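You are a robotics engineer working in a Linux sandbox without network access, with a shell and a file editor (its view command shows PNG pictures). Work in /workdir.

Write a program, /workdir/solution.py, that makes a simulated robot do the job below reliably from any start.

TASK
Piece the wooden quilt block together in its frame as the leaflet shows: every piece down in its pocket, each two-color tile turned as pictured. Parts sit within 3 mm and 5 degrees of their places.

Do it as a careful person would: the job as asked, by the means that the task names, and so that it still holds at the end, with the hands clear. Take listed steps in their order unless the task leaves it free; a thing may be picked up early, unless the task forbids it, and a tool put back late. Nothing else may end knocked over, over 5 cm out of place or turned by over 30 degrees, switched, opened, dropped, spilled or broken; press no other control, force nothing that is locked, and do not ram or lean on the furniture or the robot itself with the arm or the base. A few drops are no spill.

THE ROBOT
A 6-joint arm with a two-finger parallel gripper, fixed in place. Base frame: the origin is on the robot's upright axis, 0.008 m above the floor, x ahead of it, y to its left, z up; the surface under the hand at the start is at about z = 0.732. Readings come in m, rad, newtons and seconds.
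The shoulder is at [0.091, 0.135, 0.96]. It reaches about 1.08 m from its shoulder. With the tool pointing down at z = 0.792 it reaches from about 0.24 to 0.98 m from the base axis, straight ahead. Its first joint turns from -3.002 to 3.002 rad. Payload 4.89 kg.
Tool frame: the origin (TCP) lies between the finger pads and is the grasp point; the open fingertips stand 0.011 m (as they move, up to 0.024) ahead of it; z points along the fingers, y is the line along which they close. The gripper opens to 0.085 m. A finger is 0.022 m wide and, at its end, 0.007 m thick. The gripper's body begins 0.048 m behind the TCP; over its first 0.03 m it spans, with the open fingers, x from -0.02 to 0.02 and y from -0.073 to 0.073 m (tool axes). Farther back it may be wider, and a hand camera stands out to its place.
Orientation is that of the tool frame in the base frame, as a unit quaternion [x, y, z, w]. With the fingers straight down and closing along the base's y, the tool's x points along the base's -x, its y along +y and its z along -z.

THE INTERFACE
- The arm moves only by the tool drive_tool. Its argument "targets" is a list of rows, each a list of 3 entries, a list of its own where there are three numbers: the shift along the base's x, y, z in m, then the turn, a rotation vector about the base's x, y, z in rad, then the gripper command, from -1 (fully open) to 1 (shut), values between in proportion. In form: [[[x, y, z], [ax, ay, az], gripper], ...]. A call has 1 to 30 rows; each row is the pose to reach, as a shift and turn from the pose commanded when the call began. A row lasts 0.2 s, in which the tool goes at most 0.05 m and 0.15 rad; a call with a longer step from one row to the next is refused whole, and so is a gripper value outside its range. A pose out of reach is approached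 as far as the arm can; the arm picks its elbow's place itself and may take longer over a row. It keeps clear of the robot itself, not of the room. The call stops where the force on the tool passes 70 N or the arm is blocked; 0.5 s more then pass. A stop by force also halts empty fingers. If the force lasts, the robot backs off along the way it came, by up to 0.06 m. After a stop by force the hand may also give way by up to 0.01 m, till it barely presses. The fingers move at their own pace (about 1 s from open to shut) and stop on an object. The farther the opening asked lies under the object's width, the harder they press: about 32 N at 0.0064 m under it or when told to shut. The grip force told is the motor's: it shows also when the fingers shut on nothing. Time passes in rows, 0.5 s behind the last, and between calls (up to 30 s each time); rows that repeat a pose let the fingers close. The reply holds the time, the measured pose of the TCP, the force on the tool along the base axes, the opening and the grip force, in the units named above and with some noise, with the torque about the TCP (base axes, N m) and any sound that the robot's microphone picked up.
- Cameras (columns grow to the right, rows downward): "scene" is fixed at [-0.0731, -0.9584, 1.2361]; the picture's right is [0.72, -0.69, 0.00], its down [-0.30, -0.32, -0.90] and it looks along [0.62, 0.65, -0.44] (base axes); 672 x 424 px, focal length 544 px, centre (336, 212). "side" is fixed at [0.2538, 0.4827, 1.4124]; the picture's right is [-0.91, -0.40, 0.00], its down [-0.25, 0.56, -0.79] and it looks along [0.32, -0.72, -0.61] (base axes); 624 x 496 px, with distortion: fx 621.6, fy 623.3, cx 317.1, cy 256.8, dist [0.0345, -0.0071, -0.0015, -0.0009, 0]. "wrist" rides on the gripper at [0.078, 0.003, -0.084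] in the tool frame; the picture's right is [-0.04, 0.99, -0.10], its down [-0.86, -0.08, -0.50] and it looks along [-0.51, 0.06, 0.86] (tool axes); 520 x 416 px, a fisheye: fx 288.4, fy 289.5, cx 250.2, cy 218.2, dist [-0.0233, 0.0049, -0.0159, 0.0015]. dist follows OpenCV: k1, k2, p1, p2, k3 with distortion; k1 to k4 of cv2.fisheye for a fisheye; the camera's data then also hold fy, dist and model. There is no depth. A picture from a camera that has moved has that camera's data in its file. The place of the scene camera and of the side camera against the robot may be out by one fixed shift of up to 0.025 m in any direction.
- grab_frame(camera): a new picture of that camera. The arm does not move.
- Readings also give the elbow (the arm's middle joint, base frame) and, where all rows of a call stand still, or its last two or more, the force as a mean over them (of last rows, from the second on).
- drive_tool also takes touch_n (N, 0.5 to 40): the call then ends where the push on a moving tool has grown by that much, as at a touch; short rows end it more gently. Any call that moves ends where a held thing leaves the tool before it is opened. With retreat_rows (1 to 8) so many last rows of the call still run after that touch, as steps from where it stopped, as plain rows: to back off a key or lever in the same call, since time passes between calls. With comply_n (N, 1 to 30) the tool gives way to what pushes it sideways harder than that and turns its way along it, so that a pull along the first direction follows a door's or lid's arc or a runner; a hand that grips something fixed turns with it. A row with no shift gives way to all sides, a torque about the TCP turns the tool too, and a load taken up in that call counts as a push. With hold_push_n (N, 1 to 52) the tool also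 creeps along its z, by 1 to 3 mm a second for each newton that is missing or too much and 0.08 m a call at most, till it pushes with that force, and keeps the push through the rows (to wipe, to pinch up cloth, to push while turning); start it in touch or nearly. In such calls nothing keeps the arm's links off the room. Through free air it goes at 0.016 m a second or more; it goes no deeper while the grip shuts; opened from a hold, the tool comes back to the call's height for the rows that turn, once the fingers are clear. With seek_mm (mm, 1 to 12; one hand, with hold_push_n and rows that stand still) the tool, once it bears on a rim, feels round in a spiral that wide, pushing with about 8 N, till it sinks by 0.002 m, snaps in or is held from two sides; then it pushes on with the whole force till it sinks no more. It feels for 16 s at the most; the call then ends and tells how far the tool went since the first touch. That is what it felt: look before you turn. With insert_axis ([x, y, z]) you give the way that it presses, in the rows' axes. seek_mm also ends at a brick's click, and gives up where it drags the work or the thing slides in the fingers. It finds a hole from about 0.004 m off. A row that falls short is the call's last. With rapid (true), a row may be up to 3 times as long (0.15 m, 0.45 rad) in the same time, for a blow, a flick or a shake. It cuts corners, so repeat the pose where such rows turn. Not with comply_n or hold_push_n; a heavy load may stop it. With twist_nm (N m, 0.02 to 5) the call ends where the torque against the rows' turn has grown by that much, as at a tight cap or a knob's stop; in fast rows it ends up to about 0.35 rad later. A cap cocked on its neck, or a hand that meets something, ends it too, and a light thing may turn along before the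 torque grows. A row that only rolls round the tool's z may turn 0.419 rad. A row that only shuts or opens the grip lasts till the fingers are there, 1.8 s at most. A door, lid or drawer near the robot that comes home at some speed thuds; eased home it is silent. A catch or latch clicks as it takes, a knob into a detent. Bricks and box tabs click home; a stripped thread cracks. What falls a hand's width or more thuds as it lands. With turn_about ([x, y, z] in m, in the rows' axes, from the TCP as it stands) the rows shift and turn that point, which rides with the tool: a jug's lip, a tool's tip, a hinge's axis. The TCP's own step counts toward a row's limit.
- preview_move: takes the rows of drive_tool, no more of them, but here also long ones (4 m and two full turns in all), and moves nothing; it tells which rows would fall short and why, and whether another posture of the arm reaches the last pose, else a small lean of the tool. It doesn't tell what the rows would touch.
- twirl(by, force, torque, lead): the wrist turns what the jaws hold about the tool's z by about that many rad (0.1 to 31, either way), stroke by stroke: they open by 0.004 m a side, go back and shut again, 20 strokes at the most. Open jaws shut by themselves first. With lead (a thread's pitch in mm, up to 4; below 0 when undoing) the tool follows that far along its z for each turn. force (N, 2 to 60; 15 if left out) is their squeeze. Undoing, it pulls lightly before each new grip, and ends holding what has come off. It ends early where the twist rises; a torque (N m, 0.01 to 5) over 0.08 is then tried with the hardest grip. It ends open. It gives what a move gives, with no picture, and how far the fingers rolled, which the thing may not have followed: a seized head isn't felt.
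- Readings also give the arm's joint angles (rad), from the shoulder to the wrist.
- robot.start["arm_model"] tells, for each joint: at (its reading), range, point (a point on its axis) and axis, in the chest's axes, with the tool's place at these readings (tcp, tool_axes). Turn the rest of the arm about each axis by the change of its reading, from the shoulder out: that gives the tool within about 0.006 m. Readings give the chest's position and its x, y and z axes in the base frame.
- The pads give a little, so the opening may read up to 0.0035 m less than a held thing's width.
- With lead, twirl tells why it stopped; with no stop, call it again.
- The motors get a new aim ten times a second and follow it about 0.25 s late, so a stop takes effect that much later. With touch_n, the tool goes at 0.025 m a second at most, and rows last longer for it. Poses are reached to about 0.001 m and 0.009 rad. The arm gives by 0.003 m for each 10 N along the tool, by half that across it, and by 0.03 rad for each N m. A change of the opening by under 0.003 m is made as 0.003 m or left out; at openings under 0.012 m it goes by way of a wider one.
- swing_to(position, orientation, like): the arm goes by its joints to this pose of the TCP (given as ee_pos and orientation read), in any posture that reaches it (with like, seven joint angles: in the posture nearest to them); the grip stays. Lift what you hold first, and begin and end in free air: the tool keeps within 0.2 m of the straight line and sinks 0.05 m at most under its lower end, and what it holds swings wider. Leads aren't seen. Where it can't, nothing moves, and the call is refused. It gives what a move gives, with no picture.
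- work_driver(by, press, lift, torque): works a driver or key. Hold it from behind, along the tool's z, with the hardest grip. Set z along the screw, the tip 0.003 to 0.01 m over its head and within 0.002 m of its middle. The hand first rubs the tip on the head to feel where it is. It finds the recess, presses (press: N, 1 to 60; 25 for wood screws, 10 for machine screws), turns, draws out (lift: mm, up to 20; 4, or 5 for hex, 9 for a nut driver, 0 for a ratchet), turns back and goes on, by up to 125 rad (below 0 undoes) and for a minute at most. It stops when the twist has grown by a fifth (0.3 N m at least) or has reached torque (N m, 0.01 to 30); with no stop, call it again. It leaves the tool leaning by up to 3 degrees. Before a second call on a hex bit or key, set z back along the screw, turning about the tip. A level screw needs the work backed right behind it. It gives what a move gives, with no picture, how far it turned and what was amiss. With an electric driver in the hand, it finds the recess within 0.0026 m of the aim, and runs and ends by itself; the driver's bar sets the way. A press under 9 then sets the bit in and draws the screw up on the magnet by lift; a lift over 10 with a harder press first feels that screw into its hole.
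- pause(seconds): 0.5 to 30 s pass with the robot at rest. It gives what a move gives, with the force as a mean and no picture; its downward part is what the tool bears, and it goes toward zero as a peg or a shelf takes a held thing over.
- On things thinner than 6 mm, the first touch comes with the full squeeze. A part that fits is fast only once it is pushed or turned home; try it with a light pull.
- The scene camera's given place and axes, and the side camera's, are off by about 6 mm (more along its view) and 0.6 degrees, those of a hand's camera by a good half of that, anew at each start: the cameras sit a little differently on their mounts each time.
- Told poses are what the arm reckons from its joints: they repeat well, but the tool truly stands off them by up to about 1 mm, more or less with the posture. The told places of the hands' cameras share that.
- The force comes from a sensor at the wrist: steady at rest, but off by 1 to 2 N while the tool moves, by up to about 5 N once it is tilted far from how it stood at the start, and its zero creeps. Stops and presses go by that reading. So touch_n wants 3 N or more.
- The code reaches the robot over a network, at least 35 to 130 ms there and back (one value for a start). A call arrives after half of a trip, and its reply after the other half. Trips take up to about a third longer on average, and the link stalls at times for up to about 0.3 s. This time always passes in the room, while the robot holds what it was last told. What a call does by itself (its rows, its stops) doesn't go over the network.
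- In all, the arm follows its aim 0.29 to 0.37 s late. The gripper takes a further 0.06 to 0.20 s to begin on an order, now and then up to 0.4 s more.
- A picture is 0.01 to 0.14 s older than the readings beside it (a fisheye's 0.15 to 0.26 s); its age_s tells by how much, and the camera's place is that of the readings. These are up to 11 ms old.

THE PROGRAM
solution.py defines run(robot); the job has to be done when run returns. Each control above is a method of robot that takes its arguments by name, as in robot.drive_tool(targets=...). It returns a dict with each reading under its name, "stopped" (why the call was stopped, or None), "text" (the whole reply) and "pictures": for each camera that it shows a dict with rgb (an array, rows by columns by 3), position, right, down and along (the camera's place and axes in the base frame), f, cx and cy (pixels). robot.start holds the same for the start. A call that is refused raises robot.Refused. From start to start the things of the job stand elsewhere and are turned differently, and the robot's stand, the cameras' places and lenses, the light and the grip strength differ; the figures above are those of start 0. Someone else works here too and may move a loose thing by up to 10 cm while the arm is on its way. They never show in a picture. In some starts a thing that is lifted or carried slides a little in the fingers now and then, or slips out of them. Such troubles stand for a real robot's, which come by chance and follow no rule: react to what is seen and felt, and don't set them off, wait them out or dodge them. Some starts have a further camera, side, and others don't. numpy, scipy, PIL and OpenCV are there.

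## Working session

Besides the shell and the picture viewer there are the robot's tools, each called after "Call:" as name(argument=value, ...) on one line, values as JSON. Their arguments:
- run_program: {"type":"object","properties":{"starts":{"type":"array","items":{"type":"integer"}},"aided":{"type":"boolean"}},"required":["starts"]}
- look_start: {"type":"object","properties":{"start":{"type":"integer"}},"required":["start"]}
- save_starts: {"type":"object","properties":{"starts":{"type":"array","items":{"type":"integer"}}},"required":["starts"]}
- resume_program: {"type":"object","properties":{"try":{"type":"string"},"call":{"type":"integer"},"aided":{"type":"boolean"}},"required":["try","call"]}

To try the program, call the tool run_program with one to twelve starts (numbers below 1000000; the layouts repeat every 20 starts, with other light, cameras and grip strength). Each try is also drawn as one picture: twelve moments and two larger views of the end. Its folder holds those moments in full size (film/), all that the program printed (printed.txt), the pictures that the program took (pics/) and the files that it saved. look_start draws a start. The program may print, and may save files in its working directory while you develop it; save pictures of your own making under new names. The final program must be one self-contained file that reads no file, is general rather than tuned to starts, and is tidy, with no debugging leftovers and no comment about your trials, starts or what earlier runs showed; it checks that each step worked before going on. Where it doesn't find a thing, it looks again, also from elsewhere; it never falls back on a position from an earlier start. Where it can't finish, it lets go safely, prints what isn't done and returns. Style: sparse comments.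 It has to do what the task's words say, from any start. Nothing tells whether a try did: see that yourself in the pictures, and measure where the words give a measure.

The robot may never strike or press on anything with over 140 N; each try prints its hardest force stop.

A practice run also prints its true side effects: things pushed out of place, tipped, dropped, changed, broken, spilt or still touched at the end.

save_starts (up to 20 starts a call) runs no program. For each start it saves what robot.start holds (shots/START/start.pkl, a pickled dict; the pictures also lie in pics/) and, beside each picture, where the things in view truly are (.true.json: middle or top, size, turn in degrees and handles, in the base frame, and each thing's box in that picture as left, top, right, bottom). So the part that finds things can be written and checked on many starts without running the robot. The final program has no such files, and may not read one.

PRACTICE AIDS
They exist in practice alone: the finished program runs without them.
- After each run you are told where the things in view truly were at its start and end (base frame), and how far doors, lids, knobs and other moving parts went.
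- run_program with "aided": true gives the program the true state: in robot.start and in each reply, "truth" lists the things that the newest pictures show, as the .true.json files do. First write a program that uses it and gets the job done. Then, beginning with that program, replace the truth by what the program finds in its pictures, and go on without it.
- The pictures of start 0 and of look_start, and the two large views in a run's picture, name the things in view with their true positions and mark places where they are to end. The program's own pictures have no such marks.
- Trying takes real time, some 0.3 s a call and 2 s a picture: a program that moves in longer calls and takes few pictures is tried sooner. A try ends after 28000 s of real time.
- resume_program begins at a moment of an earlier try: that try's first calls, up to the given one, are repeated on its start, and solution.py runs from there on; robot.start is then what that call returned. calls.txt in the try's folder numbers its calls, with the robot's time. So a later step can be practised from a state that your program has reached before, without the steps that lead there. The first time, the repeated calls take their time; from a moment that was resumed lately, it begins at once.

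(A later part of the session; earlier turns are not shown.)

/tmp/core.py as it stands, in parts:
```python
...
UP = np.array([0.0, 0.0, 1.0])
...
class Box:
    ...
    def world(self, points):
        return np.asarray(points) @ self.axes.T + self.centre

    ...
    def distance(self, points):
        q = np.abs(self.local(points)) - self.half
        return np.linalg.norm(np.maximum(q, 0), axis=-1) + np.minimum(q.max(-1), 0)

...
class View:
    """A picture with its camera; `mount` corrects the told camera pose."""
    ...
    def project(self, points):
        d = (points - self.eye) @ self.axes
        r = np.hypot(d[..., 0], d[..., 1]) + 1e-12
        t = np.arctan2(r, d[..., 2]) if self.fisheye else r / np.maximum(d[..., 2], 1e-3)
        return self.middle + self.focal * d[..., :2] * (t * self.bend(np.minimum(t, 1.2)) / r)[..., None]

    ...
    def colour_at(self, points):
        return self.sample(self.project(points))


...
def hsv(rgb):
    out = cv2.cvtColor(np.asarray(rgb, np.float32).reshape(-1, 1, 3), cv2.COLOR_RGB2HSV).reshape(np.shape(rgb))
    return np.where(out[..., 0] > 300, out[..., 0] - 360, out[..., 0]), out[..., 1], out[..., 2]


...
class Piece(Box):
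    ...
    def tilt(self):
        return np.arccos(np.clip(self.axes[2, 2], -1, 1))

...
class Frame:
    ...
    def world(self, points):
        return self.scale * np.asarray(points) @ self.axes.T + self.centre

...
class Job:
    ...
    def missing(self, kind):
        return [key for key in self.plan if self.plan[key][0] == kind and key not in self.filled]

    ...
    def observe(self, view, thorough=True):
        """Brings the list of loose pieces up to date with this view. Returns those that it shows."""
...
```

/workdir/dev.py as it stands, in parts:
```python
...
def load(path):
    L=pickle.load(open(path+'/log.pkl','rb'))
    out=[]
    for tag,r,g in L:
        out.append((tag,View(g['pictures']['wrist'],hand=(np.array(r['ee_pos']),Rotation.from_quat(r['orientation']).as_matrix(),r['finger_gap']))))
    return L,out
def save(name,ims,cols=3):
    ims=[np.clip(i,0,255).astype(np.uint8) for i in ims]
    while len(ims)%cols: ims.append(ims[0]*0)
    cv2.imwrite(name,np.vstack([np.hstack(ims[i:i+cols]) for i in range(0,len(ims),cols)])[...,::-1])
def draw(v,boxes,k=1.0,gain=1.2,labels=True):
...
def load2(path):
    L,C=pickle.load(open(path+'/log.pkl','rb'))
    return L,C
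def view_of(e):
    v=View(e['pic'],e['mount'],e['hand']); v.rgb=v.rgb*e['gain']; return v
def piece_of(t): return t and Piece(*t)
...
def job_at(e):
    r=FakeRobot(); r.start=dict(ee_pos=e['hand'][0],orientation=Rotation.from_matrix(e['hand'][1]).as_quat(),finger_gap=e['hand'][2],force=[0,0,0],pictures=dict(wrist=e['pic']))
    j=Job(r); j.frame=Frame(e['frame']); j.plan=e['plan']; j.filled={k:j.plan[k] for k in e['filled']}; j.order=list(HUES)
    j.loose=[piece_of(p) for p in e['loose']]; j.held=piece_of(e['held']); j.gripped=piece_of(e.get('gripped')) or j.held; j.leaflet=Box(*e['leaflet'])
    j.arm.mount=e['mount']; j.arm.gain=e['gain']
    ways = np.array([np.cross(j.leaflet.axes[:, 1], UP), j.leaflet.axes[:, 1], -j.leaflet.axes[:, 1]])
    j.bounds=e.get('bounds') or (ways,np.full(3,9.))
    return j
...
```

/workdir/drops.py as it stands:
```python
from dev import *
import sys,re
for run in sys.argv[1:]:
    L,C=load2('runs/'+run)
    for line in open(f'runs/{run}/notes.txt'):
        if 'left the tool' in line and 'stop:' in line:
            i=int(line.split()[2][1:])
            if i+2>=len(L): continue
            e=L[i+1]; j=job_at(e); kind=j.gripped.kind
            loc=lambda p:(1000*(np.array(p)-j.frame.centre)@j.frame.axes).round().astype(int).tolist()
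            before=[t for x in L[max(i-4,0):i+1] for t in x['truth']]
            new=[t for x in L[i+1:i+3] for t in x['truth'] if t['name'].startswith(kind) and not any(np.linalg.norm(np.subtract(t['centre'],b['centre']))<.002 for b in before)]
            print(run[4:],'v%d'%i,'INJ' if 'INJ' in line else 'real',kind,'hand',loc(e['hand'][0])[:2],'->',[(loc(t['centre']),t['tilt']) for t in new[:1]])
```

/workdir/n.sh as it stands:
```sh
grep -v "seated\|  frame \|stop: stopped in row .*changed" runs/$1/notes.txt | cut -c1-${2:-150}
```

View /tmp/a.png

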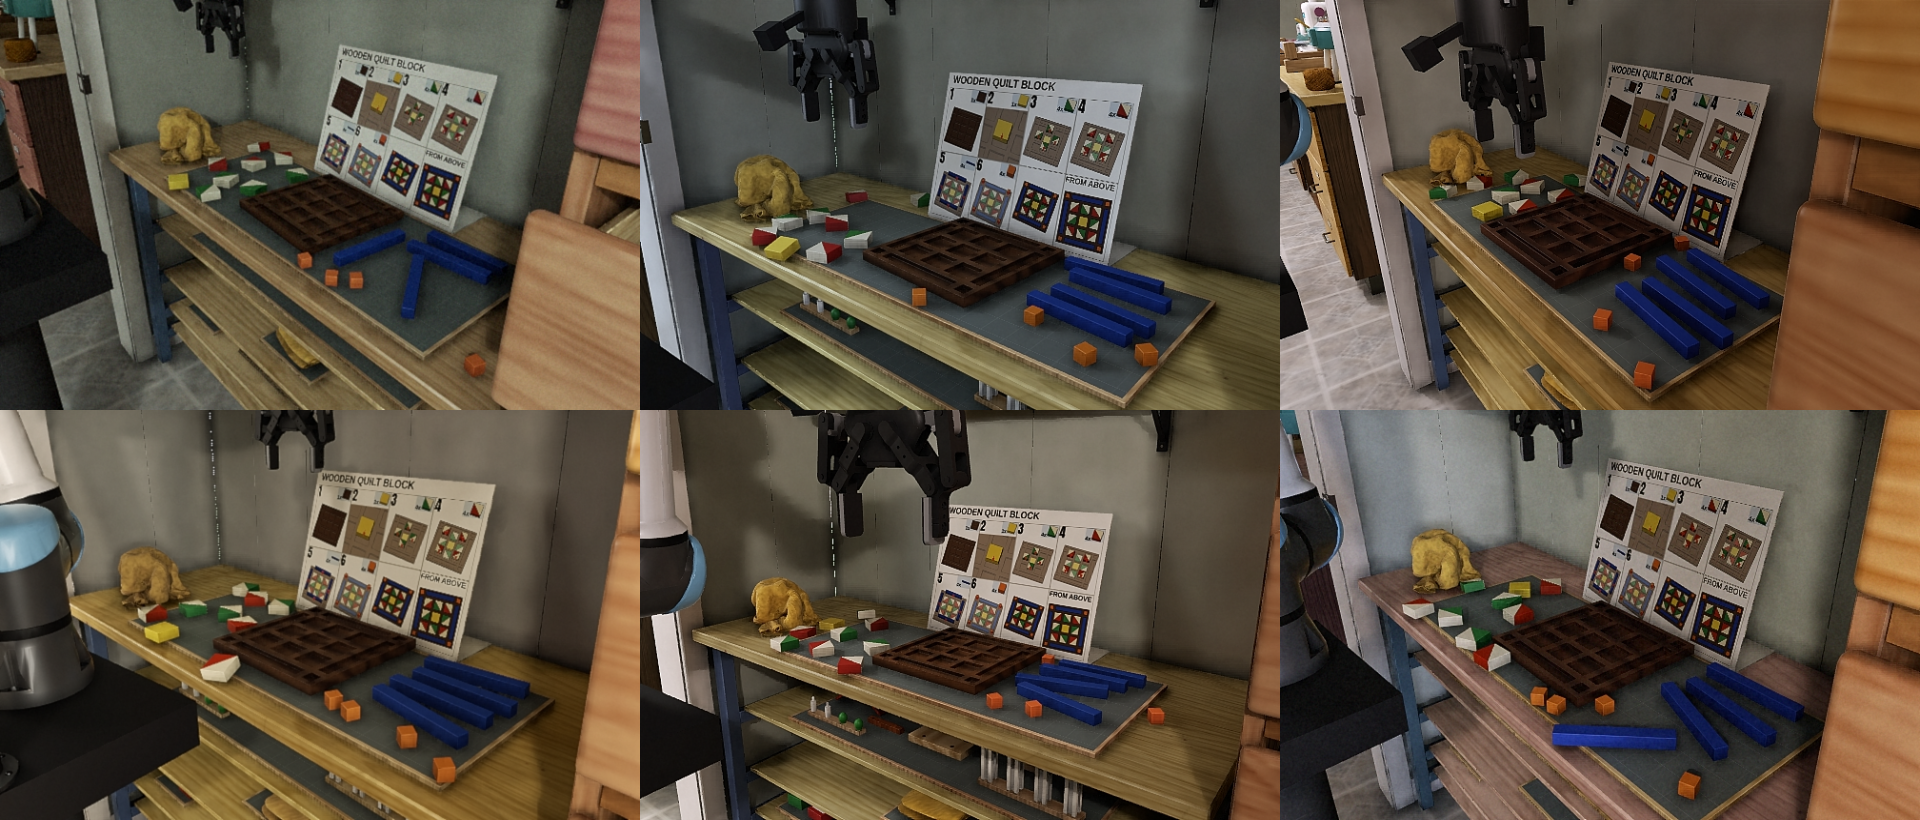

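```bash
cd /workdir && cat > t23.py <<'E'
from dev import *
rows=[]
for run in sorted(glob.glob('runs/00[789]_start*')):
    L,C=load2(run)
    e0=next((e for e in L if e['leaflet']),None)
    if not e0: continue
    lf=Box(*e0['leaflet']); left=lf.axes[:,1]; ahead=np.cross(left,UP); foot=lf.world([-0.03,0,-0.149])
    loc=lambda p:np.array([(p-foot)@ahead,(p-foot)@left,p[2]-foot[2]])
    i=min(range(len(L)),key=lambda i:loc(L[i]['hand'][0])[1])
    rows.append((loc(L[i]['hand'][0])[1],run,i,view_of(L[i]),foot,ahead,left))
    print(run,i,loc(L[i]['hand'][0]),'base',loc(np.zeros(3)),'frame',loc(e0['frame'][:3]),np.degrees([np.arctan2(ahead[1],ahead[0]),e0['frame'][3]]))
rows.sort(key=lambda r:r[0])
ims=[]
for y,run,i,v,foot,ahead,left in rows[:6]:
    ax=np.stack([ahead,left,UP],1)
    ims.append(draw(v,[Box(foot+ax@[-0.12,-0.535-0.002,0.15],ax,[0.235,0.002,0.15])]))
save('/tmp/a.png',ims,3)
E
python t23.py
```

```text
runs/007_start10 82 [-0.1373 -0.3711  0.108 ] base [-0.7445  0.0539 -0.7522] frame [-0.1403 -0.0002  0.023 ] [0.0194 0.5924]
runs/007_start2 79 [-0.2233 -0.4637  0.1049] base [-0.6506  0.0889 -0.7401] frame [-0.1446 -0.0144  0.0197] [  1.1081 -11.4969]
runs/007_start4 81 [-0.2941 -0.4085  0.1064] base [-0.8129  0.1009 -0.7503] frame [-0.165  -0.0103  0.0215] [-1.9556 -3.6745]
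runs/007_start6 94 [-0.1615 -0.398   0.068 ] base [-0.6352  0.2499 -0.7506] frame [-0.1417  0.0022  0.0226] [-6.8795 -6.8795]
runs/007_start8 98 [-0.3546 -0.2999  0.0655] base [-0.6919  0.2521 -0.7406] frame [-0.1557 -0.0056  0.0221] [ 6.8263 -3.7734]
runs/007_start9 98 [-0.2975 -0.3822  0.0704] base [-0.6438  0.0849 -0.7374] frame [-0.1415  0.0022  0.0231] [-6.7019 -6.7019]
runs/008_start1 59 [-0.1525 -0.3258  0.0705] base [-0.7352  0.1395 -0.7377] frame [-0.1401  0.0015  0.0211] [-2.8493 -2.8493]
runs/008_start11 71 [-0.1134 -0.2658  0.1089] base [-0.7152  0.1742 -0.7472] frame [-0.1588  0.0098  0.0234] [ 1.2608 11.574 ]
runs/008_start13 17 [-0.1864 -0.3329  0.193 ] base [-0.8086  0.2536 -0.7451] frame [-0.1635 -0.0029  0.0229] [ 3.1347 -6.0327]
runs/008_start14 59 [-0.0934 -0.3052  0.1069] base [-0.7976  0.1408 -0.7402] frame [-0.1374  0.0197  0.0219] [5.1509 5.7238]
runs/008_start15 92 [-0.136  -0.363   0.0693] base [-0.7884  0.2296 -0.7438] frame [-0.1272  0.0116  0.0212] [ 3.3047 -0.706 ]
runs/008_start17 68 [-0.1415 -0.2747  0.1076] base [-0.7804  0.2204 -0.7485] frame [-0.1402  0.001   0.022 ] [4.8201 5.1066]
runs/008_start18 50 [-0.295  -0.2988  0.0702] base [-0.7583  0.0931 -0.7365] frame [-0.1338 -0.0068  0.0226] [1.2303 7.2464]
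runs/008_start7 68 [-0.1161 -0.284   0.1077] base [-0.7784  0.1673 -0.7444] frame [-0.14    0.0035  0.0229] [-2.7297 -3.3027]
runs/009_start20 71 [-0.2071 -0.2854  0.0698] base [-0.7524  0.2339 -0.7361] frame [-0.1514  0.0127  0.0212] [-3.5838 -6.4486]
runs/009_start23 9 [-0.2109 -0.2431  0.2021] base [-0.7935  0.1097 -0.7354] frame [-0.1408 -0.0083  0.0225] [-2.4973 -7.3675]
runs/009_start25 62 [-0.3056 -0.3491  0.0702] base [-0.7861  0.2317 -0.7386] frame [-0.1588  0.0188  0.0235] [-3.5657 -1.5603]
runs/009_start28 137 [-0.3562 -0.2991  0.0646] base [-0.6885  0.2587 -0.7408] frame [-0.154  -0.0039  0.0216] [ 7.3327 -3.84  ]
runs/009_start32 174 [-0.2026 -0.4381  0.1087] base [-0.805   0.2564 -0.7381] frame [-0.1406  0.0034  0.0239] [-2.4543 -3.0273]
runs/009_start36 133 [-0.2101 -0.35    0.1075] base [-0.6611  0.2123 -0.7492] frame [-0.1408  0.0016  0.0227] [-4.9134 -4.9134]
runs/009_start39 120 [-0.132  -0.373   0.1067] base [-0.6668  0.2198 -0.7359] frame [-0.1319 -0.0049  0.0213] [3.6379 6.5026]
```

View /tmp/a.png

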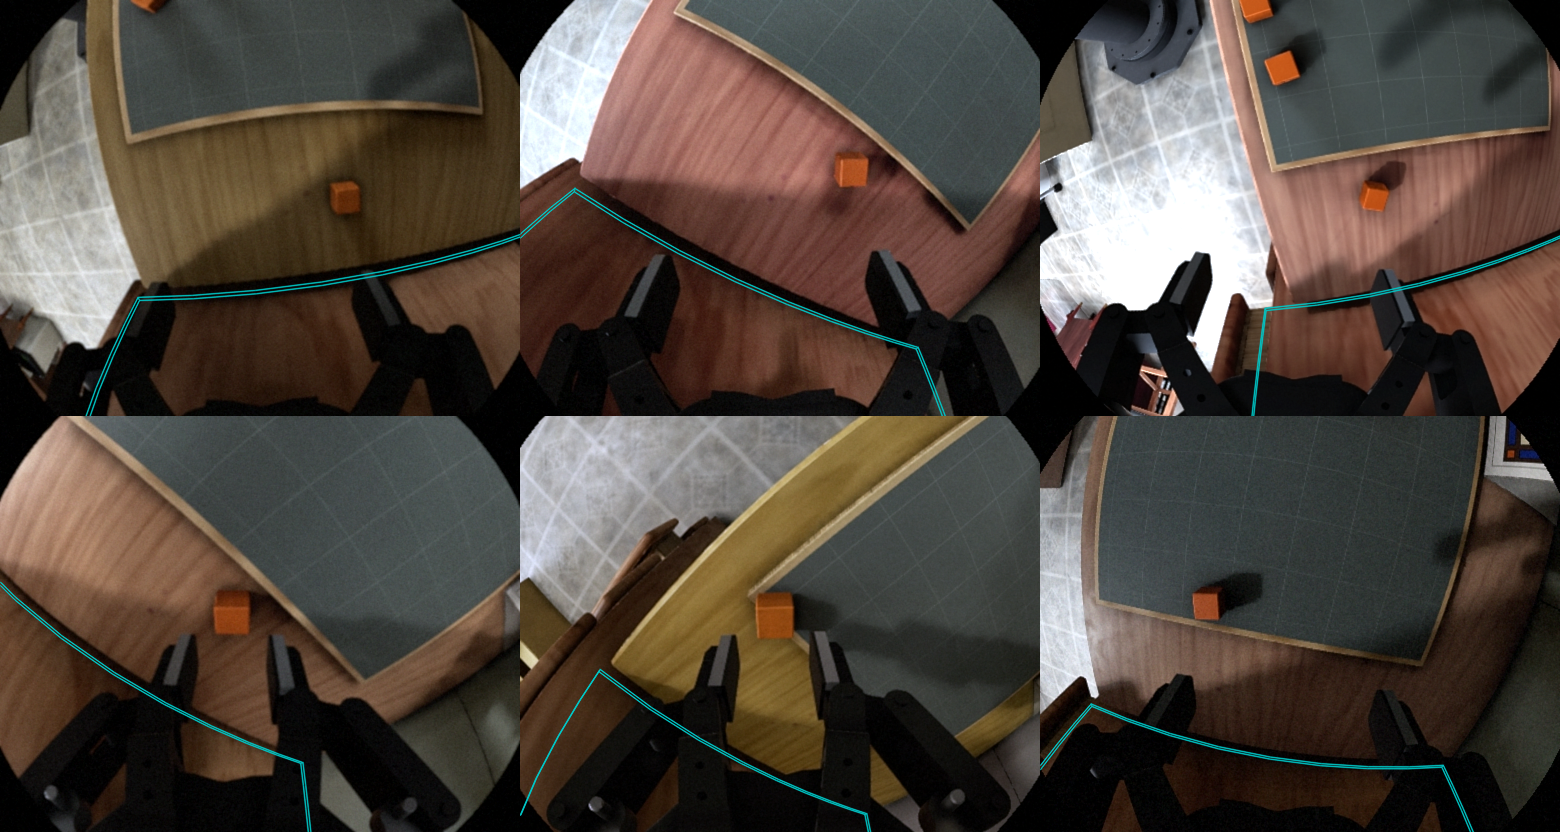

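```bash
cd /workdir && cat > t23.py <<'E'
from dev import *
ims=[]
for run,s in (('009_start32',32),('008_start13',13),('009_start23',23),('009_start25',25),('008_start15',15),('008_start17',17)):
    L,C=load2('runs/'+run)
    e0=next((e for e in L if e['leaflet']),None)
    lf=Box(*e0['leaflet']); left=lf.axes[:,1]; ahead=np.cross(left,UP); foot=lf.world([-0.03,0,-0.149]); ax=np.stack([ahead,left,UP],1)
    st=pickle.load(open(f'shots/{s}/start.pkl','rb')); v=View(st['pictures']['scene'])
    im=np.clip(v.rgb*1.6,0,255).astype(np.uint8).copy()
    for z in (0,0.3,0.4,0.5,0.6):
        P=v.project(foot+np.array([(0.117,y,z) for y in np.arange(-0.5,0.71,0.1)])@ax.T)
        for p in P: cv2.circle(im,tuple(np.int32(p)),2,(255,0,255),-1)
    ims.append(cv2.resize(im,(640,410)))
save('/tmp/a.png',ims,3)
E
python t23.py
```

```text
(no output)
```

View /tmp/a.png

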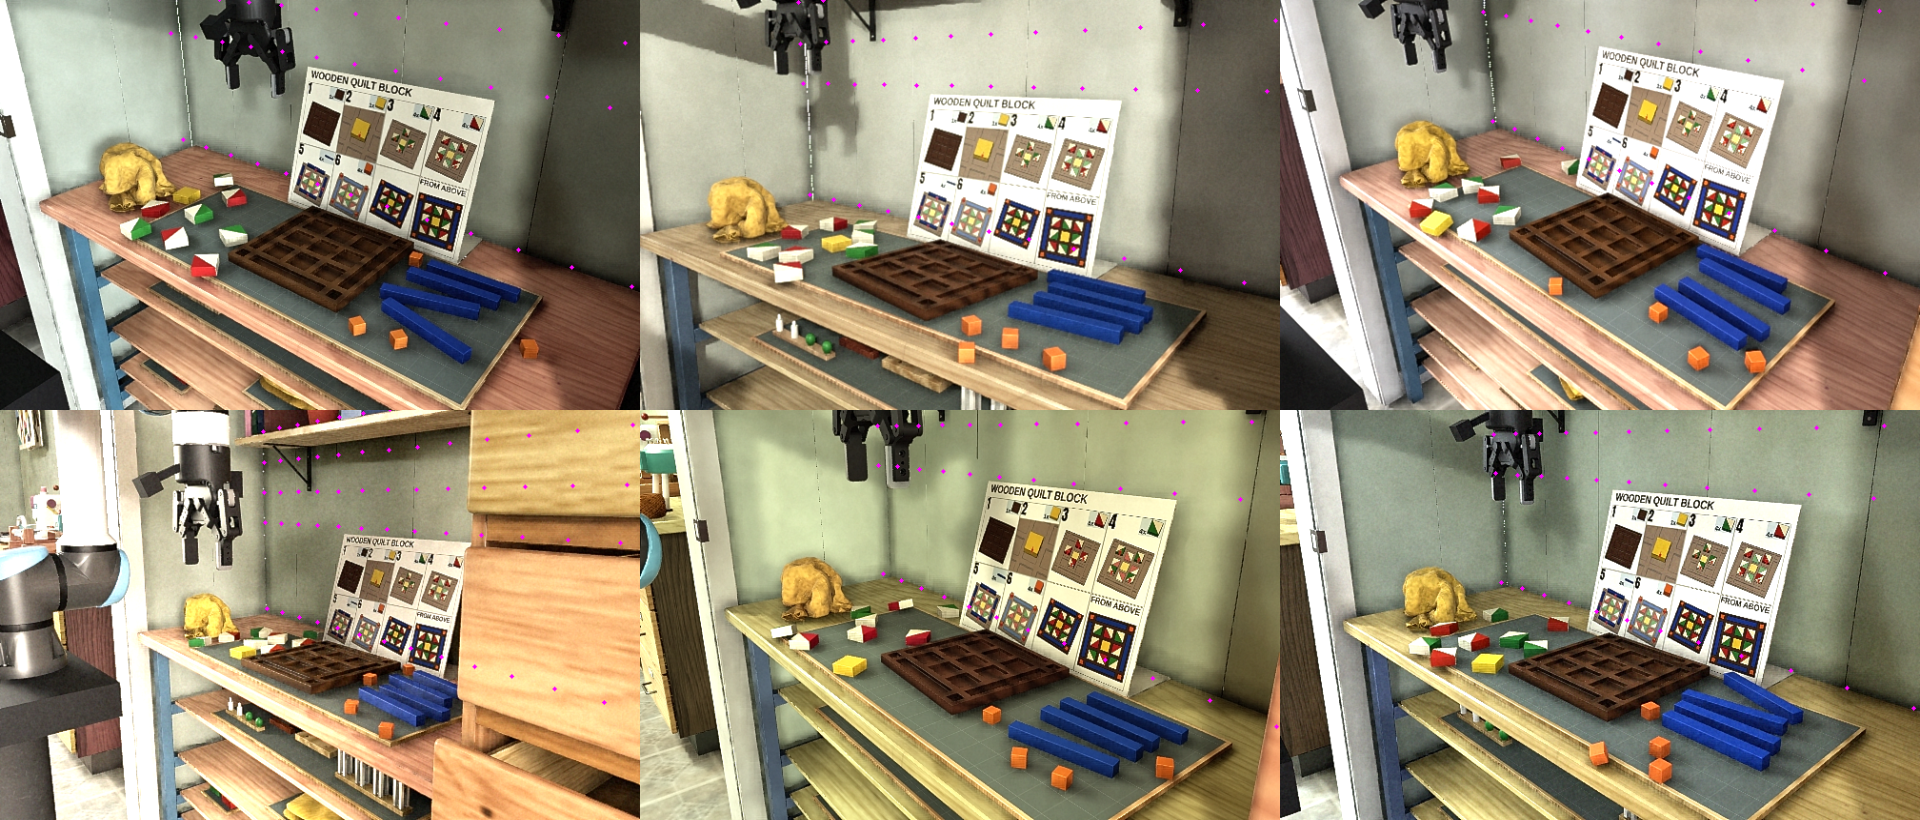

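```bash
cd /workdir && cat > t23.py <<'E'
from dev import *
rows=[];ims=[]
for run in sorted(glob.glob('runs/00[789]_start*')):
    L,C=load2(run)
    e0=next((e for e in L if e['leaflet']),None)
    if not e0: continue
    lf=Box(*e0['leaflet']); left=lf.axes[:,1]; ahead=np.cross(left,UP); foot=lf.world([-0.03,0,-0.149]); ax=np.stack([ahead,left,UP],1)
    loc=lambda p:(p-foot)@ax
    i=max(range(len(L)),key=lambda i:loc(L[i]['hand'][0])[1])
    rag=Box(foot+ax@[-0.13,0.585,0.06],ax,[0.1,0.09,0.06])
    P=[piece_of(p) for e in L for p in e['loose'] if p[4]>.85]
    d=min(rag.distance(p.centre) for p in P)
    rows.append((-loc(L[i]['hand'][0])[1],run,i,view_of(L[i]),rag,d))
rows.sort(key=lambda r:r[0])
for y,run,i,v,rag,d in rows[:6]:
    print(run,i,y,d)
    ims.append(draw(v,[rag]))
for y,run,i,v,rag,d in rows[:3]:
    st=pickle.load(open(f'shots/{run.split("start")[1]}/start.pkl','rb')); v=View(st['pictures']['scene'])
    c=v.project(rag.centre); im=draw(v,[rag],2); ims.append(cv2.getRectSubPix(im,(520,416),tuple(2*c)))
save('/tmp/a.png',ims,3)
E
python t23.py
```

```text
runs/008_start17 18 -0.4508388347079791 0.065464677307805
runs/007_start4 46 -0.4396049648137168 0.09080595753961265
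runs/009_start28 61 -0.4318881051952111 0.0763687576215886
runs/008_start7 40 -0.42686280594869597 0.08628666210854055
runs/009_start36 95 -0.42125638186475844 0.08433524449878407
runs/009_start39 34 -0.41673742727063195 0.08901615192641146
```

View /tmp/a.png

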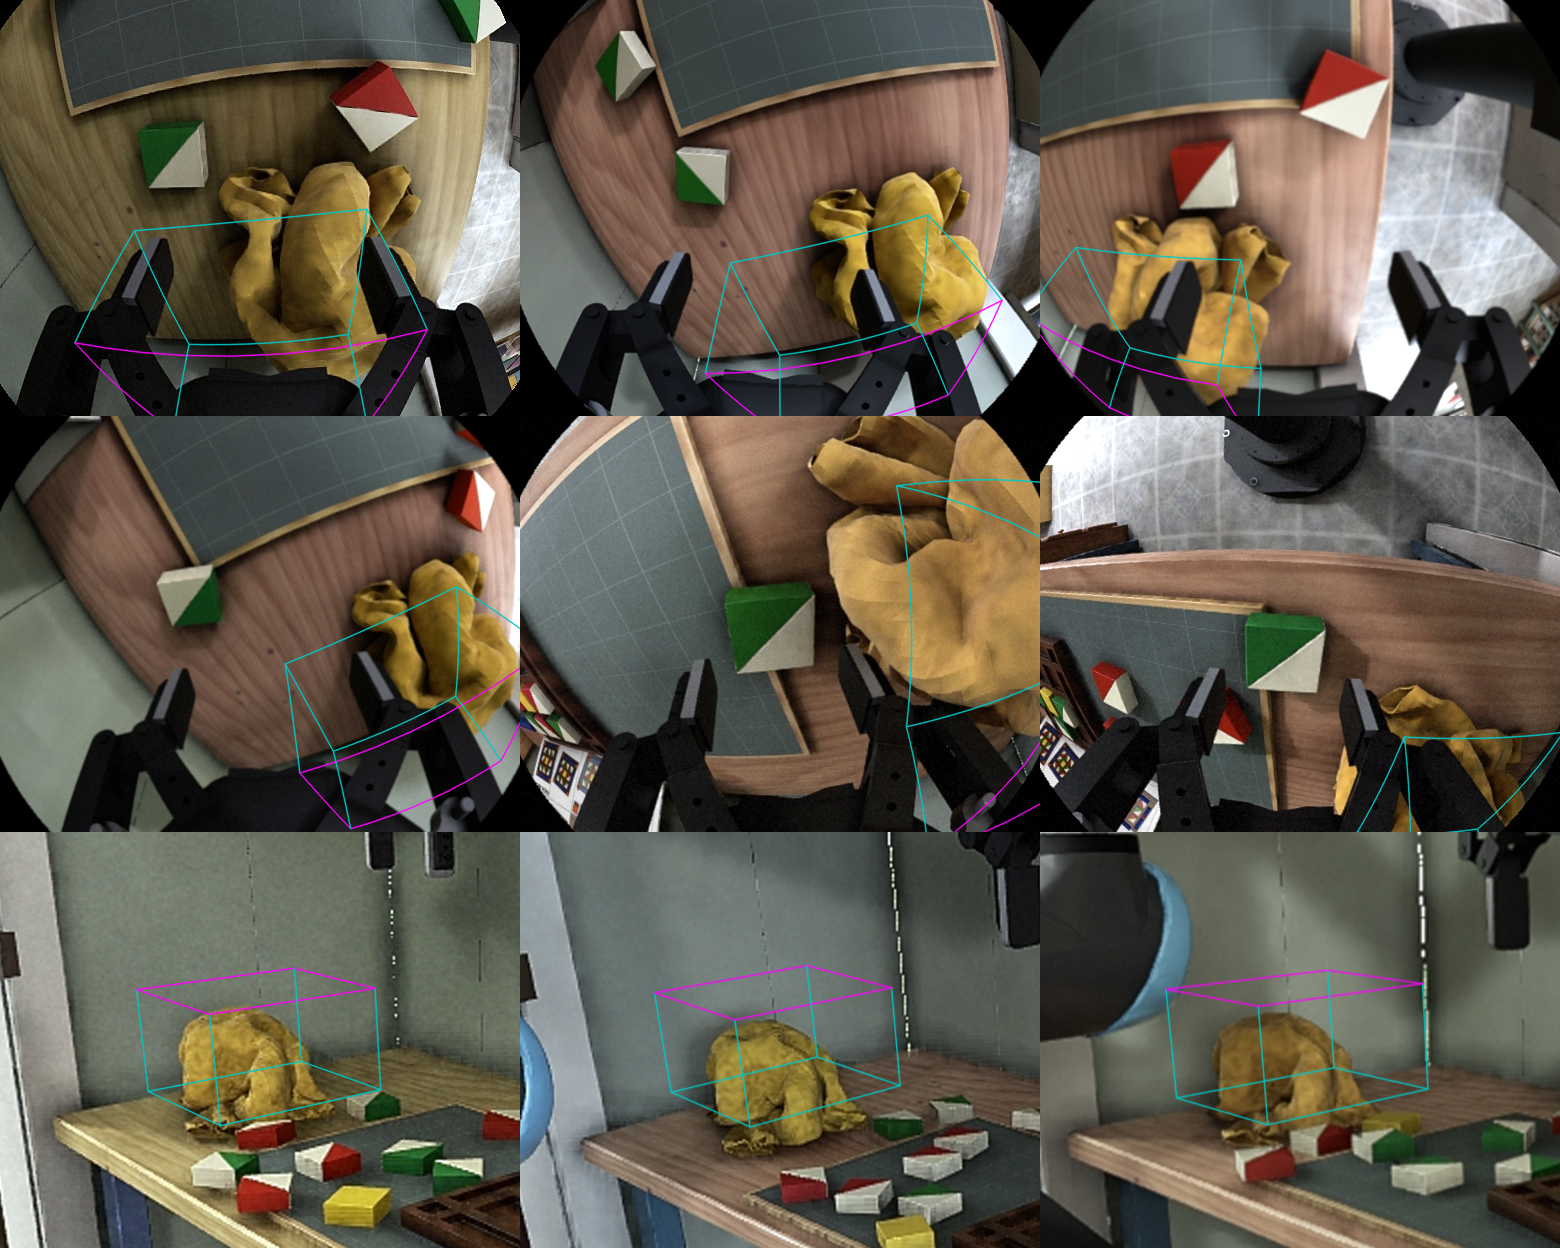

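```bash
cd /workdir && python drops.py 009_start20 009_start25 009_start28 009_start32 009_start36 009_start39; sh n.sh 009_start36 130 | grep -B14 -A8 " v179 " | head -50
```

```text
start20 v39 INJ red hand [83, 284] -> []
start20 v72 INJ blue hand [-21, 105] -> [([-1, 99, 6], 35)]
start25 v19 INJ green hand [-45, 243] -> [([-44, 317, -9], 0)]
start25 v41 INJ green hand [-55, 40] -> [([-50, 60, 13], 21)]
start25 v50 INJ green hand [-77, -5] -> [([-61, -1, 3], 0)]
start25 v67 INJ orange hand [105, -161] -> []
start25 v79 INJ orange hand [-121, 27] -> [([-92, -49, 11], 0)]
start25 v91 INJ blue hand [15, -266] -> []
start25 v103 INJ blue hand [-15, 52] -> [([14, -39, 23], 0)]
start25 v110 INJ blue hand [-13, 21] -> []
start25 v117 INJ blue hand [-19, 110] -> [([0, 109, 3], 180)]
start25 v129 INJ blue hand [-123, -25] -> [([-111, -57, 11], 180)]
start25 v136 INJ blue hand [-131, -46] -> [([-115, -47, 11], 90)]
start25 v163 INJ red hand [50, 263] -> []
start25 v170 INJ red hand [45, 87] -> [([68, 168, -9], 0)]
start28 v23 INJ green hand [-76, 26] -> [([-51, 95, 10], 0)]
start28 v30 INJ green hand [-76, -1] -> [([-52, 62, 10], 0)]
start28 v72 INJ red hand [32, 142] -> []
start28 v89 INJ blue hand [-2, 43] -> [([41, -25, 21], 0)]
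start28 v97 INJ blue hand [-19, 105] -> [([0, 100, 2], 0)]
start28 v137 INJ orange hand [-155, -327] -> []
start32 v34 INJ green hand [-3, 61] -> [([-10, 101, 17], 15)]
start32 v51 INJ red hand [-27, 93] -> [([-69, 134, 7], 36)]
start32 v68 INJ red hand [-79, -60] -> [([-56, -39, 15], 28)]
start32 v75 INJ red hand [-82, -60] -> [([-59, -58, 3], 0)]
start32 v92 INJ blue hand [-6, -197] -> [([33, -223, -9], 0)]
start32 v99 INJ blue hand [-58, -172] -> [([-33, -201, -9], 0)]
start32 v106 INJ blue hand [-98, -77] -> [([-94, -88, 17], 139)]
start32 v113 INJ blue hand [-89, -103] -> [([-103, -87, 16], 138)]
start32 v120 INJ blue hand [-134, -55] -> [([-1051, -229, -756], 90)]
start32 v139 INJ blue hand [-125, -1] -> [([-101, -24, 11], 30)]
start32 v180 INJ orange hand [-36, -135] -> [([-55, -211, -9], 0)]
start36 v23 INJ red hand [-20, 59] -> [([19, 98, 11], 0)]
start36 v40 INJ red hand [-51, 198] -> []
start36 v47 INJ red hand [-80, -2] -> [([-52, 80, 11], 0)]
start36 v59 INJ green hand [-84, 22] -> [([-66, 104, 11], 0)]
start36 v66 real green hand [-80, -62] -> [([-62, -56, 7], 11)]
start36 v78 INJ green hand [40, 59] -> [([43, 108, 11], 0)]
start36 v100 INJ blue hand [10, -272] -> []
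start36 v122 INJ blue hand [35, -277] -> []
start36 v134 INJ orange hand [-43, -286] -> []
start36 v153 INJ orange hand [-182, -79] -> []
start36 v179 INJ orange hand [-125, -110] -> [([210, 10, -756], 90)]
start39 v34 INJ green hand [-83, 144] -> [([-58, 192, 1], 36)]
start39 v41 INJ green hand [-76, 130] -> [([-52, 203, 4], 32)]
start39 v53 INJ red hand [-2, 167] -> [([3, 192, -9], 0)]
start39 v75 INJ red hand [-13, 77] -> [([42, 157, -9], 0)]
start39 v97 INJ blue hand [3, -195] -> []
start39 v109 INJ blue hand [30, -25] -> []
start39 v127 real orange hand [72, 115] -> [([102, 102, 6], 28)]
start39 v135 INJ orange hand [37, 107] -> [([71, 97, 22], 90)]
 956 c557 v167   exact z 0.00 tilt 0.00 0.87 yaw 32.79 swing 0.00 risk 0.00 cost 0.00
 960 c558 v167 TROUBLE the fingers met something beside the corner block
 967 c564 v169 refind 0.98 [ 0.5   -0.254  0.772 -0.087  1.048]
 973 c570 v172 inspect 14 yyy yyy yyy yyy yyy yyy yyy yyy yyy n?? n?? ?yy ?nn y?? yyy ?y? ?yy
 976 c572 v173 pick orange [ 0.331 -0.316  0.761] [-0.259 -0.713 -0.583] 0.88
 981 c575 v174   gauge 0.49 1.49 0.87 0.92
 981 c575 v174   exact z -0.00 tilt 0.00 0.92 yaw -57.73 swing -0.00 risk 0.00 cost 0.07
 987 c577 v174   gap 20.60 20.96 off [ 0.859 -0.161 -0.168] [-0.6 -0.7  0.3]
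 987 c577 v174 place (2, 2) 1 0.00 -5.01
 991 c579 v175   held [-0.    0.03  1.51] 0.00 1.00 1.00
 994 c581 v176   held [-0.009 -0.01   1.288] 0.00 1.00 1.00
1002 c584 v176   insert 1.50 False False True dip -3.70 end [0.033 0.395 0.145] [-0.9 -0.7 -0.4] [-0.8 -0.7  0.5]
1011 c589 v177   press (2, 2) True 1.11 0.00 0.00
1016 c592 v178 pick orange [ 0.335 -0.355  0.761] [ 0.44   0.59  -0.251] 1.00
1020 c595 v179   gauge -0.30 1.20 1.00 1.00
1020 c595 v179   exact z 0.00 tilt 0.00 1.00 yaw 12.98 swing -0.17 risk 0.43 cost 0.56
1025 c597 v179   gap 20.60 20.96 off [-0.242 -0.201 -0.123] [ 0.2 -0.1  0.7]
1025 c597 v179 place (-2, -2) 0 0.00 -4.94
1025 c599 v179     stop: INJECTED the held thing left the tool 7
1025 c599 v179 TROUBLE the piece slipped out of the fingers
1035 c604 v181 refind 0.94 [ 0.5   -0.254  0.772 -0.089  1.048]
1040 c610 v184 inspect 15 yyy yyy yyy yyy yyy yyy yyy yyy yyy n?? n?? ?yy ?yy y?? yyy ?y? ?yy
1044 c612 v185 survey (-0.05, -0.24, 0.18) [0, 0, 0, 0, 1]
1046 c614 v186 survey (-0.05, 0.0, 0.2) [0, 0, 0, 0, 1]
1048 c616 v187 survey (-0.05, 0.22, 0.18) [0, 0, 0, 0, 1]
1051 c618 v188 survey (-0.07, 0.36, 0.18) [0, 0, 0, 0, 1]
1052 c620 v189 survey (0.04, 0.32, 0.17) [0, 0, 0, 0, 1]
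1055 c622 v190 survey (-0.13, 0.2, 0.17) [0, 0, 0, 0, 1]
```

```bash
cd /workdir && sh n.sh 009_start39 130 | grep -A16 " v135 .*INJ" | head -30; cat > t24.py <<'E'
from dev import *
L,C=load2('runs/009_start39')
ims=[]
for i in (136,137,138,141,142,147):
    e=L[i]; v=view_of(e); P=[piece_of(p) for p in L[i+1]['loose'] if p[0]=='orange']
    c=v.project(np.array([0.609,-0.081,0.779])); im=draw(v,P,2.5)
    print(i,[(p.centre,round(p.quality,2),round(np.degrees(p.tilt()))) for p in P])
    ims.append(cv2.getRectSubPix(im,(400,320),tuple(2.5*c)))
save('/tmp/a.png',ims,3); print(L[136]['frame'])
E
python t24.py
```

```text
 857 c472 v135     stop: INJECTED the held thing left the tool 17
 857 c472 v135 TROUBLE the piece slipped out of the fingers
 868 c477 v137 refind 0.98 [ 0.548 -0.19   0.757  0.116  0.987]
 874 c483 v140 inspect 14 yyy yyy yyy yyy yyy yyy yyy yyy yyy nnn nnn ?yy ?nn yyy yyy ?yy ?y?
 879 c485 v141 pick orange [ 0.616 -0.07   0.765] None None
 879 c485 v141 TROUBLE the corner block is not where it was
 886 c490 v143 refind 0.97 [ 0.548 -0.19   0.757  0.115  0.987]
 894 c496 v146 inspect 14 yyy yyy yyy yyy yyy yyy yyy yyy yyy nnn nnn ?yy ?nn yyy yyy ?yy ?yn
 899 c498 v147 pick orange [ 0.616 -0.071  0.764] None None
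 899 c498 v147 TROUBLE the corner block is not where it was
 906 c503 v149 refind 0.98 [ 0.548 -0.19   0.757  0.115  0.987]
 912 c509 v152 inspect 14 yyy yyy yyy yyy yyy yyy yyy yyy yyy nnn nnn ?yy ?nn yyy yyy ?yy ?yy
 917 c511 v153 pick orange [ 0.616 -0.07   0.764] None None
 917 c511 v153 TROUBLE the corner block is not where it was
 924 c516 v155 refind 0.97 [ 0.548 -0.19   0.757  0.115  0.987]
 930 c522 v158 inspect 14 yyy yyy yyy yyy yyy yyy yyy yyy yyy nnn nnn ?yy ?nn yyy yyy ?yy ?y?
 935 c524 v159 pick orange [ 0.616 -0.07   0.764] None None
136 [(array([ 0.4068, -0.34  ,  0.7459]), np.float64(1.0), 0), (array([ 0.5909, -0.3634,  0.7468]), np.float64(1.0), 0)]
137 [(array([ 0.4068, -0.34  ,  0.7459]), np.float64(1.0), 0), (array([ 0.5909, -0.3634,  0.7468]), np.float64(1.0), 0)]
138 [(array([ 0.4068, -0.34  ,  0.7459]), np.float64(1.0), 0), (array([ 0.5909, -0.3634,  0.7468]), np.float64(1.0), 0)]
141 [(array([ 0.4065, -0.3414,  0.7459]), np.float64(0.89), 1), (array([ 0.5911, -0.3668,  0.745 ]), np.float64(0.83), 46)]
142 [(array([ 0.4065, -0.3414,  0.7459]), np.float64(0.89), 1), (array([ 0.5911, -0.3668,  0.745 ]), np.float64(0.83), 46)]
147 [(array([ 0.5914, -0.366 ,  0.7437]), np.float64(0.94), 37), (array([ 0.4064, -0.3416,  0.7455]), np.float64(0.94), 1)]
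[ 0.5479 -0.1897  0.7572  0.1146  0.9872]
```

View /tmp/a.png

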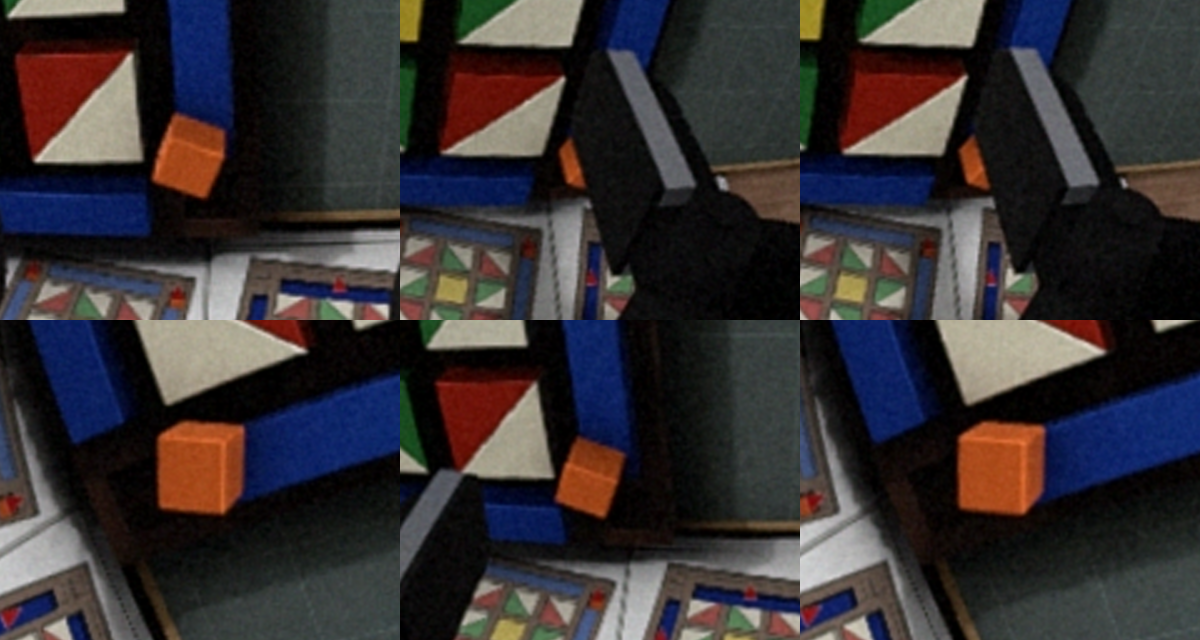

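```bash
cd /workdir && cat > t24.py <<'E'
from dev import *
L,C=load2('runs/009_start39')
om,os_,ot=core.match_piece,core.settle_piece,core.fit_tumbled
def m(*a):
    r=om(*a); print('  match',a[1],r[0],r[1].centre); return r
def s(*a):
    r=os_(*a); print('  settle',r.quality,r.centre,np.degrees(r.tilt())); return r
def t(*a):
    r=ot(*a); print('  tumbled',r.quality,r.centre,np.degrees(r.tilt())); return r
core.match_piece,core.settle_piece,core.fit_tumbled=m,s,t
for i in (136,141):
    e=L[i]; v=view_of(e); j=job_at(e); print(i,j.missing('orange'),[(p.kind,p.centre,p.quality) for p in j.loose])
    print(hsv(v.colour_at(np.array([[0.609,-0.081,0.788]]))))
    print([(p.centre,p.quality) for p in j.observe(v)])
E
python t24.py
```

```text
136 [(-2, -2), (-2, 2), (2, 2)] [('orange', array([ 0.4068, -0.34  ,  0.7459]), np.float64(1.0)), ('orange', array([ 0.5909, -0.3634,  0.7468]), np.float64(1.0))]
(array([19.0796], dtype=float32), array([0.8338], dtype=float32), array([137.6539], dtype=float32))
  match orange 0.91055244 [ 0.6259 -0.0869  0.7478]
  match orange 0.9204146 [ 0.6171 -0.0859  0.7638]
  match orange 0.8171636 [ 0.6078 -0.0851  0.7778]
  settle 0.0 [ 0.6259 -0.0869  0.7478] 0.0
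  settle 1.0 [ 0.6161 -0.0849  0.7642] 2.091309789151873e-06
  settle 1.0 [ 0.6083 -0.085   0.7769] 4.436338000413295e-06
[]
141 [(-2, -2), (-2, 2), (2, 2)] [('orange', array([ 0.6161, -0.0704,  0.7645]), np.float64(1.0)), ('orange', array([ 0.4065, -0.3414,  0.7459]), np.float64(0.8888888955116272)), ('orange', array([ 0.5911, -0.3668,  0.745 ]), np.float64(0.8333333730697632))]
(array([19.6633], dtype=float32), array([0.8494], dtype=float32), array([140.1442], dtype=float32))
  match orange 0.88878727 [ 0.6209 -0.0798  0.7478]
  match orange 0.9038391 [ 0.6147 -0.0821  0.7638]
  match orange 0.83765256 [ 0.6093 -0.0856  0.7778]
  settle 0.0 [ 0.6209 -0.0798  0.7478] 0.0
  settle 1.0 [ 0.6121 -0.083   0.7681] 4.256764651385057
  settle 1.0 [ 0.6085 -0.0844  0.7761] 2.0720507705914895e-05
  match orange 0.9211124 [ 0.6207 -0.0794  0.7478]
  match orange 0.8956091 [ 0.6137 -0.0828  0.7638]
  match orange 0.8006868 [ 0.6077 -0.0842  0.7778]
  settle 0.0 [ 0.6207 -0.0794  0.7478] 0.0
  settle 1.0 [ 0.6121 -0.0831  0.7682] 4.238237489961572
  settle 1.0 [ 0.6085 -0.0844  0.7762] 2.0738089811501742e-05
[]
```

```bash
cd /workdir && grep -B4 "met something" runs/009_start36/notes.txt | cut -c1-260; cat > t24.py <<'E'
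from dev import *
L,C=load2('runs/009_start36')
ims=[]
idx=[int(l.split()[2][1:]) for l in open('runs/009_start36/notes.txt') if 'met something' in l]
for i in [k-1 for k in idx]+idx:
    e=L[i]; v=view_of(e); P=[piece_of(p) for p in L[i+1]['loose']]
    ims.append(draw(v,P))
save('/tmp/a.png',ims,3)
E
python t24.py
```

```text
 830 c478 v140 pick orange [ 0.334 -0.351  0.761] [ 0.28 -2.09  0.  ] 0.90
 835 c481 v141   gauge 0.70 1.34 0.94 0.90
 835 c481 v141   exact z -0.00 tilt 0.00 0.90 yaw -77.19 swing 0.00 risk 0.47 cost 0.62
 838 c482 v141     stop: stopped in row 13: the force on the tool changed by as much as was asked; the commanded pose now lies on the row's line, as far along as the tool got [] [-1.1, 0.0, 1.2]
 838 c482 v141 TROUBLE the fingers met something beside the corner block
--
 925 c536 v159 pick orange [ 0.337 -0.354  0.757] [-0.621  0.219  0.88 ] 0.96
 930 c539 v160   gauge -0.38 1.49 0.96 0.96
 930 c539 v160   exact z 0.00 tilt 0.00 0.96 yaw 13.10 swing 0.00 risk 0.26 cost 0.23
 933 c540 v160     stop: stopped in row 12: the force on the tool changed by as much as was asked; the commanded pose now lies on the row's line, as far along as the tool got [] [-0.6, -0.8, 1.0]
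 933 c540 v160 TROUBLE the fingers met something beside the corner block
--
 949 c554 v166 pick orange [ 0.332 -0.315  0.76 ] [-0.94  -1.466 -0.23 ] 0.92
 956 c557 v167   gauge -0.57 0.66 0.87 0.87
 956 c557 v167   exact z 0.00 tilt 0.00 0.87 yaw 32.79 swing 0.00 risk 0.00 cost 0.00
 960 c558 v167     stop: stopped in row 13: the force on the tool changed by as much as was asked; the commanded pose now lies on the row's line, as far along as the tool got [] [-0.9, -0.6, 0.7]
 960 c558 v167 TROUBLE the fingers met something beside the corner block
```

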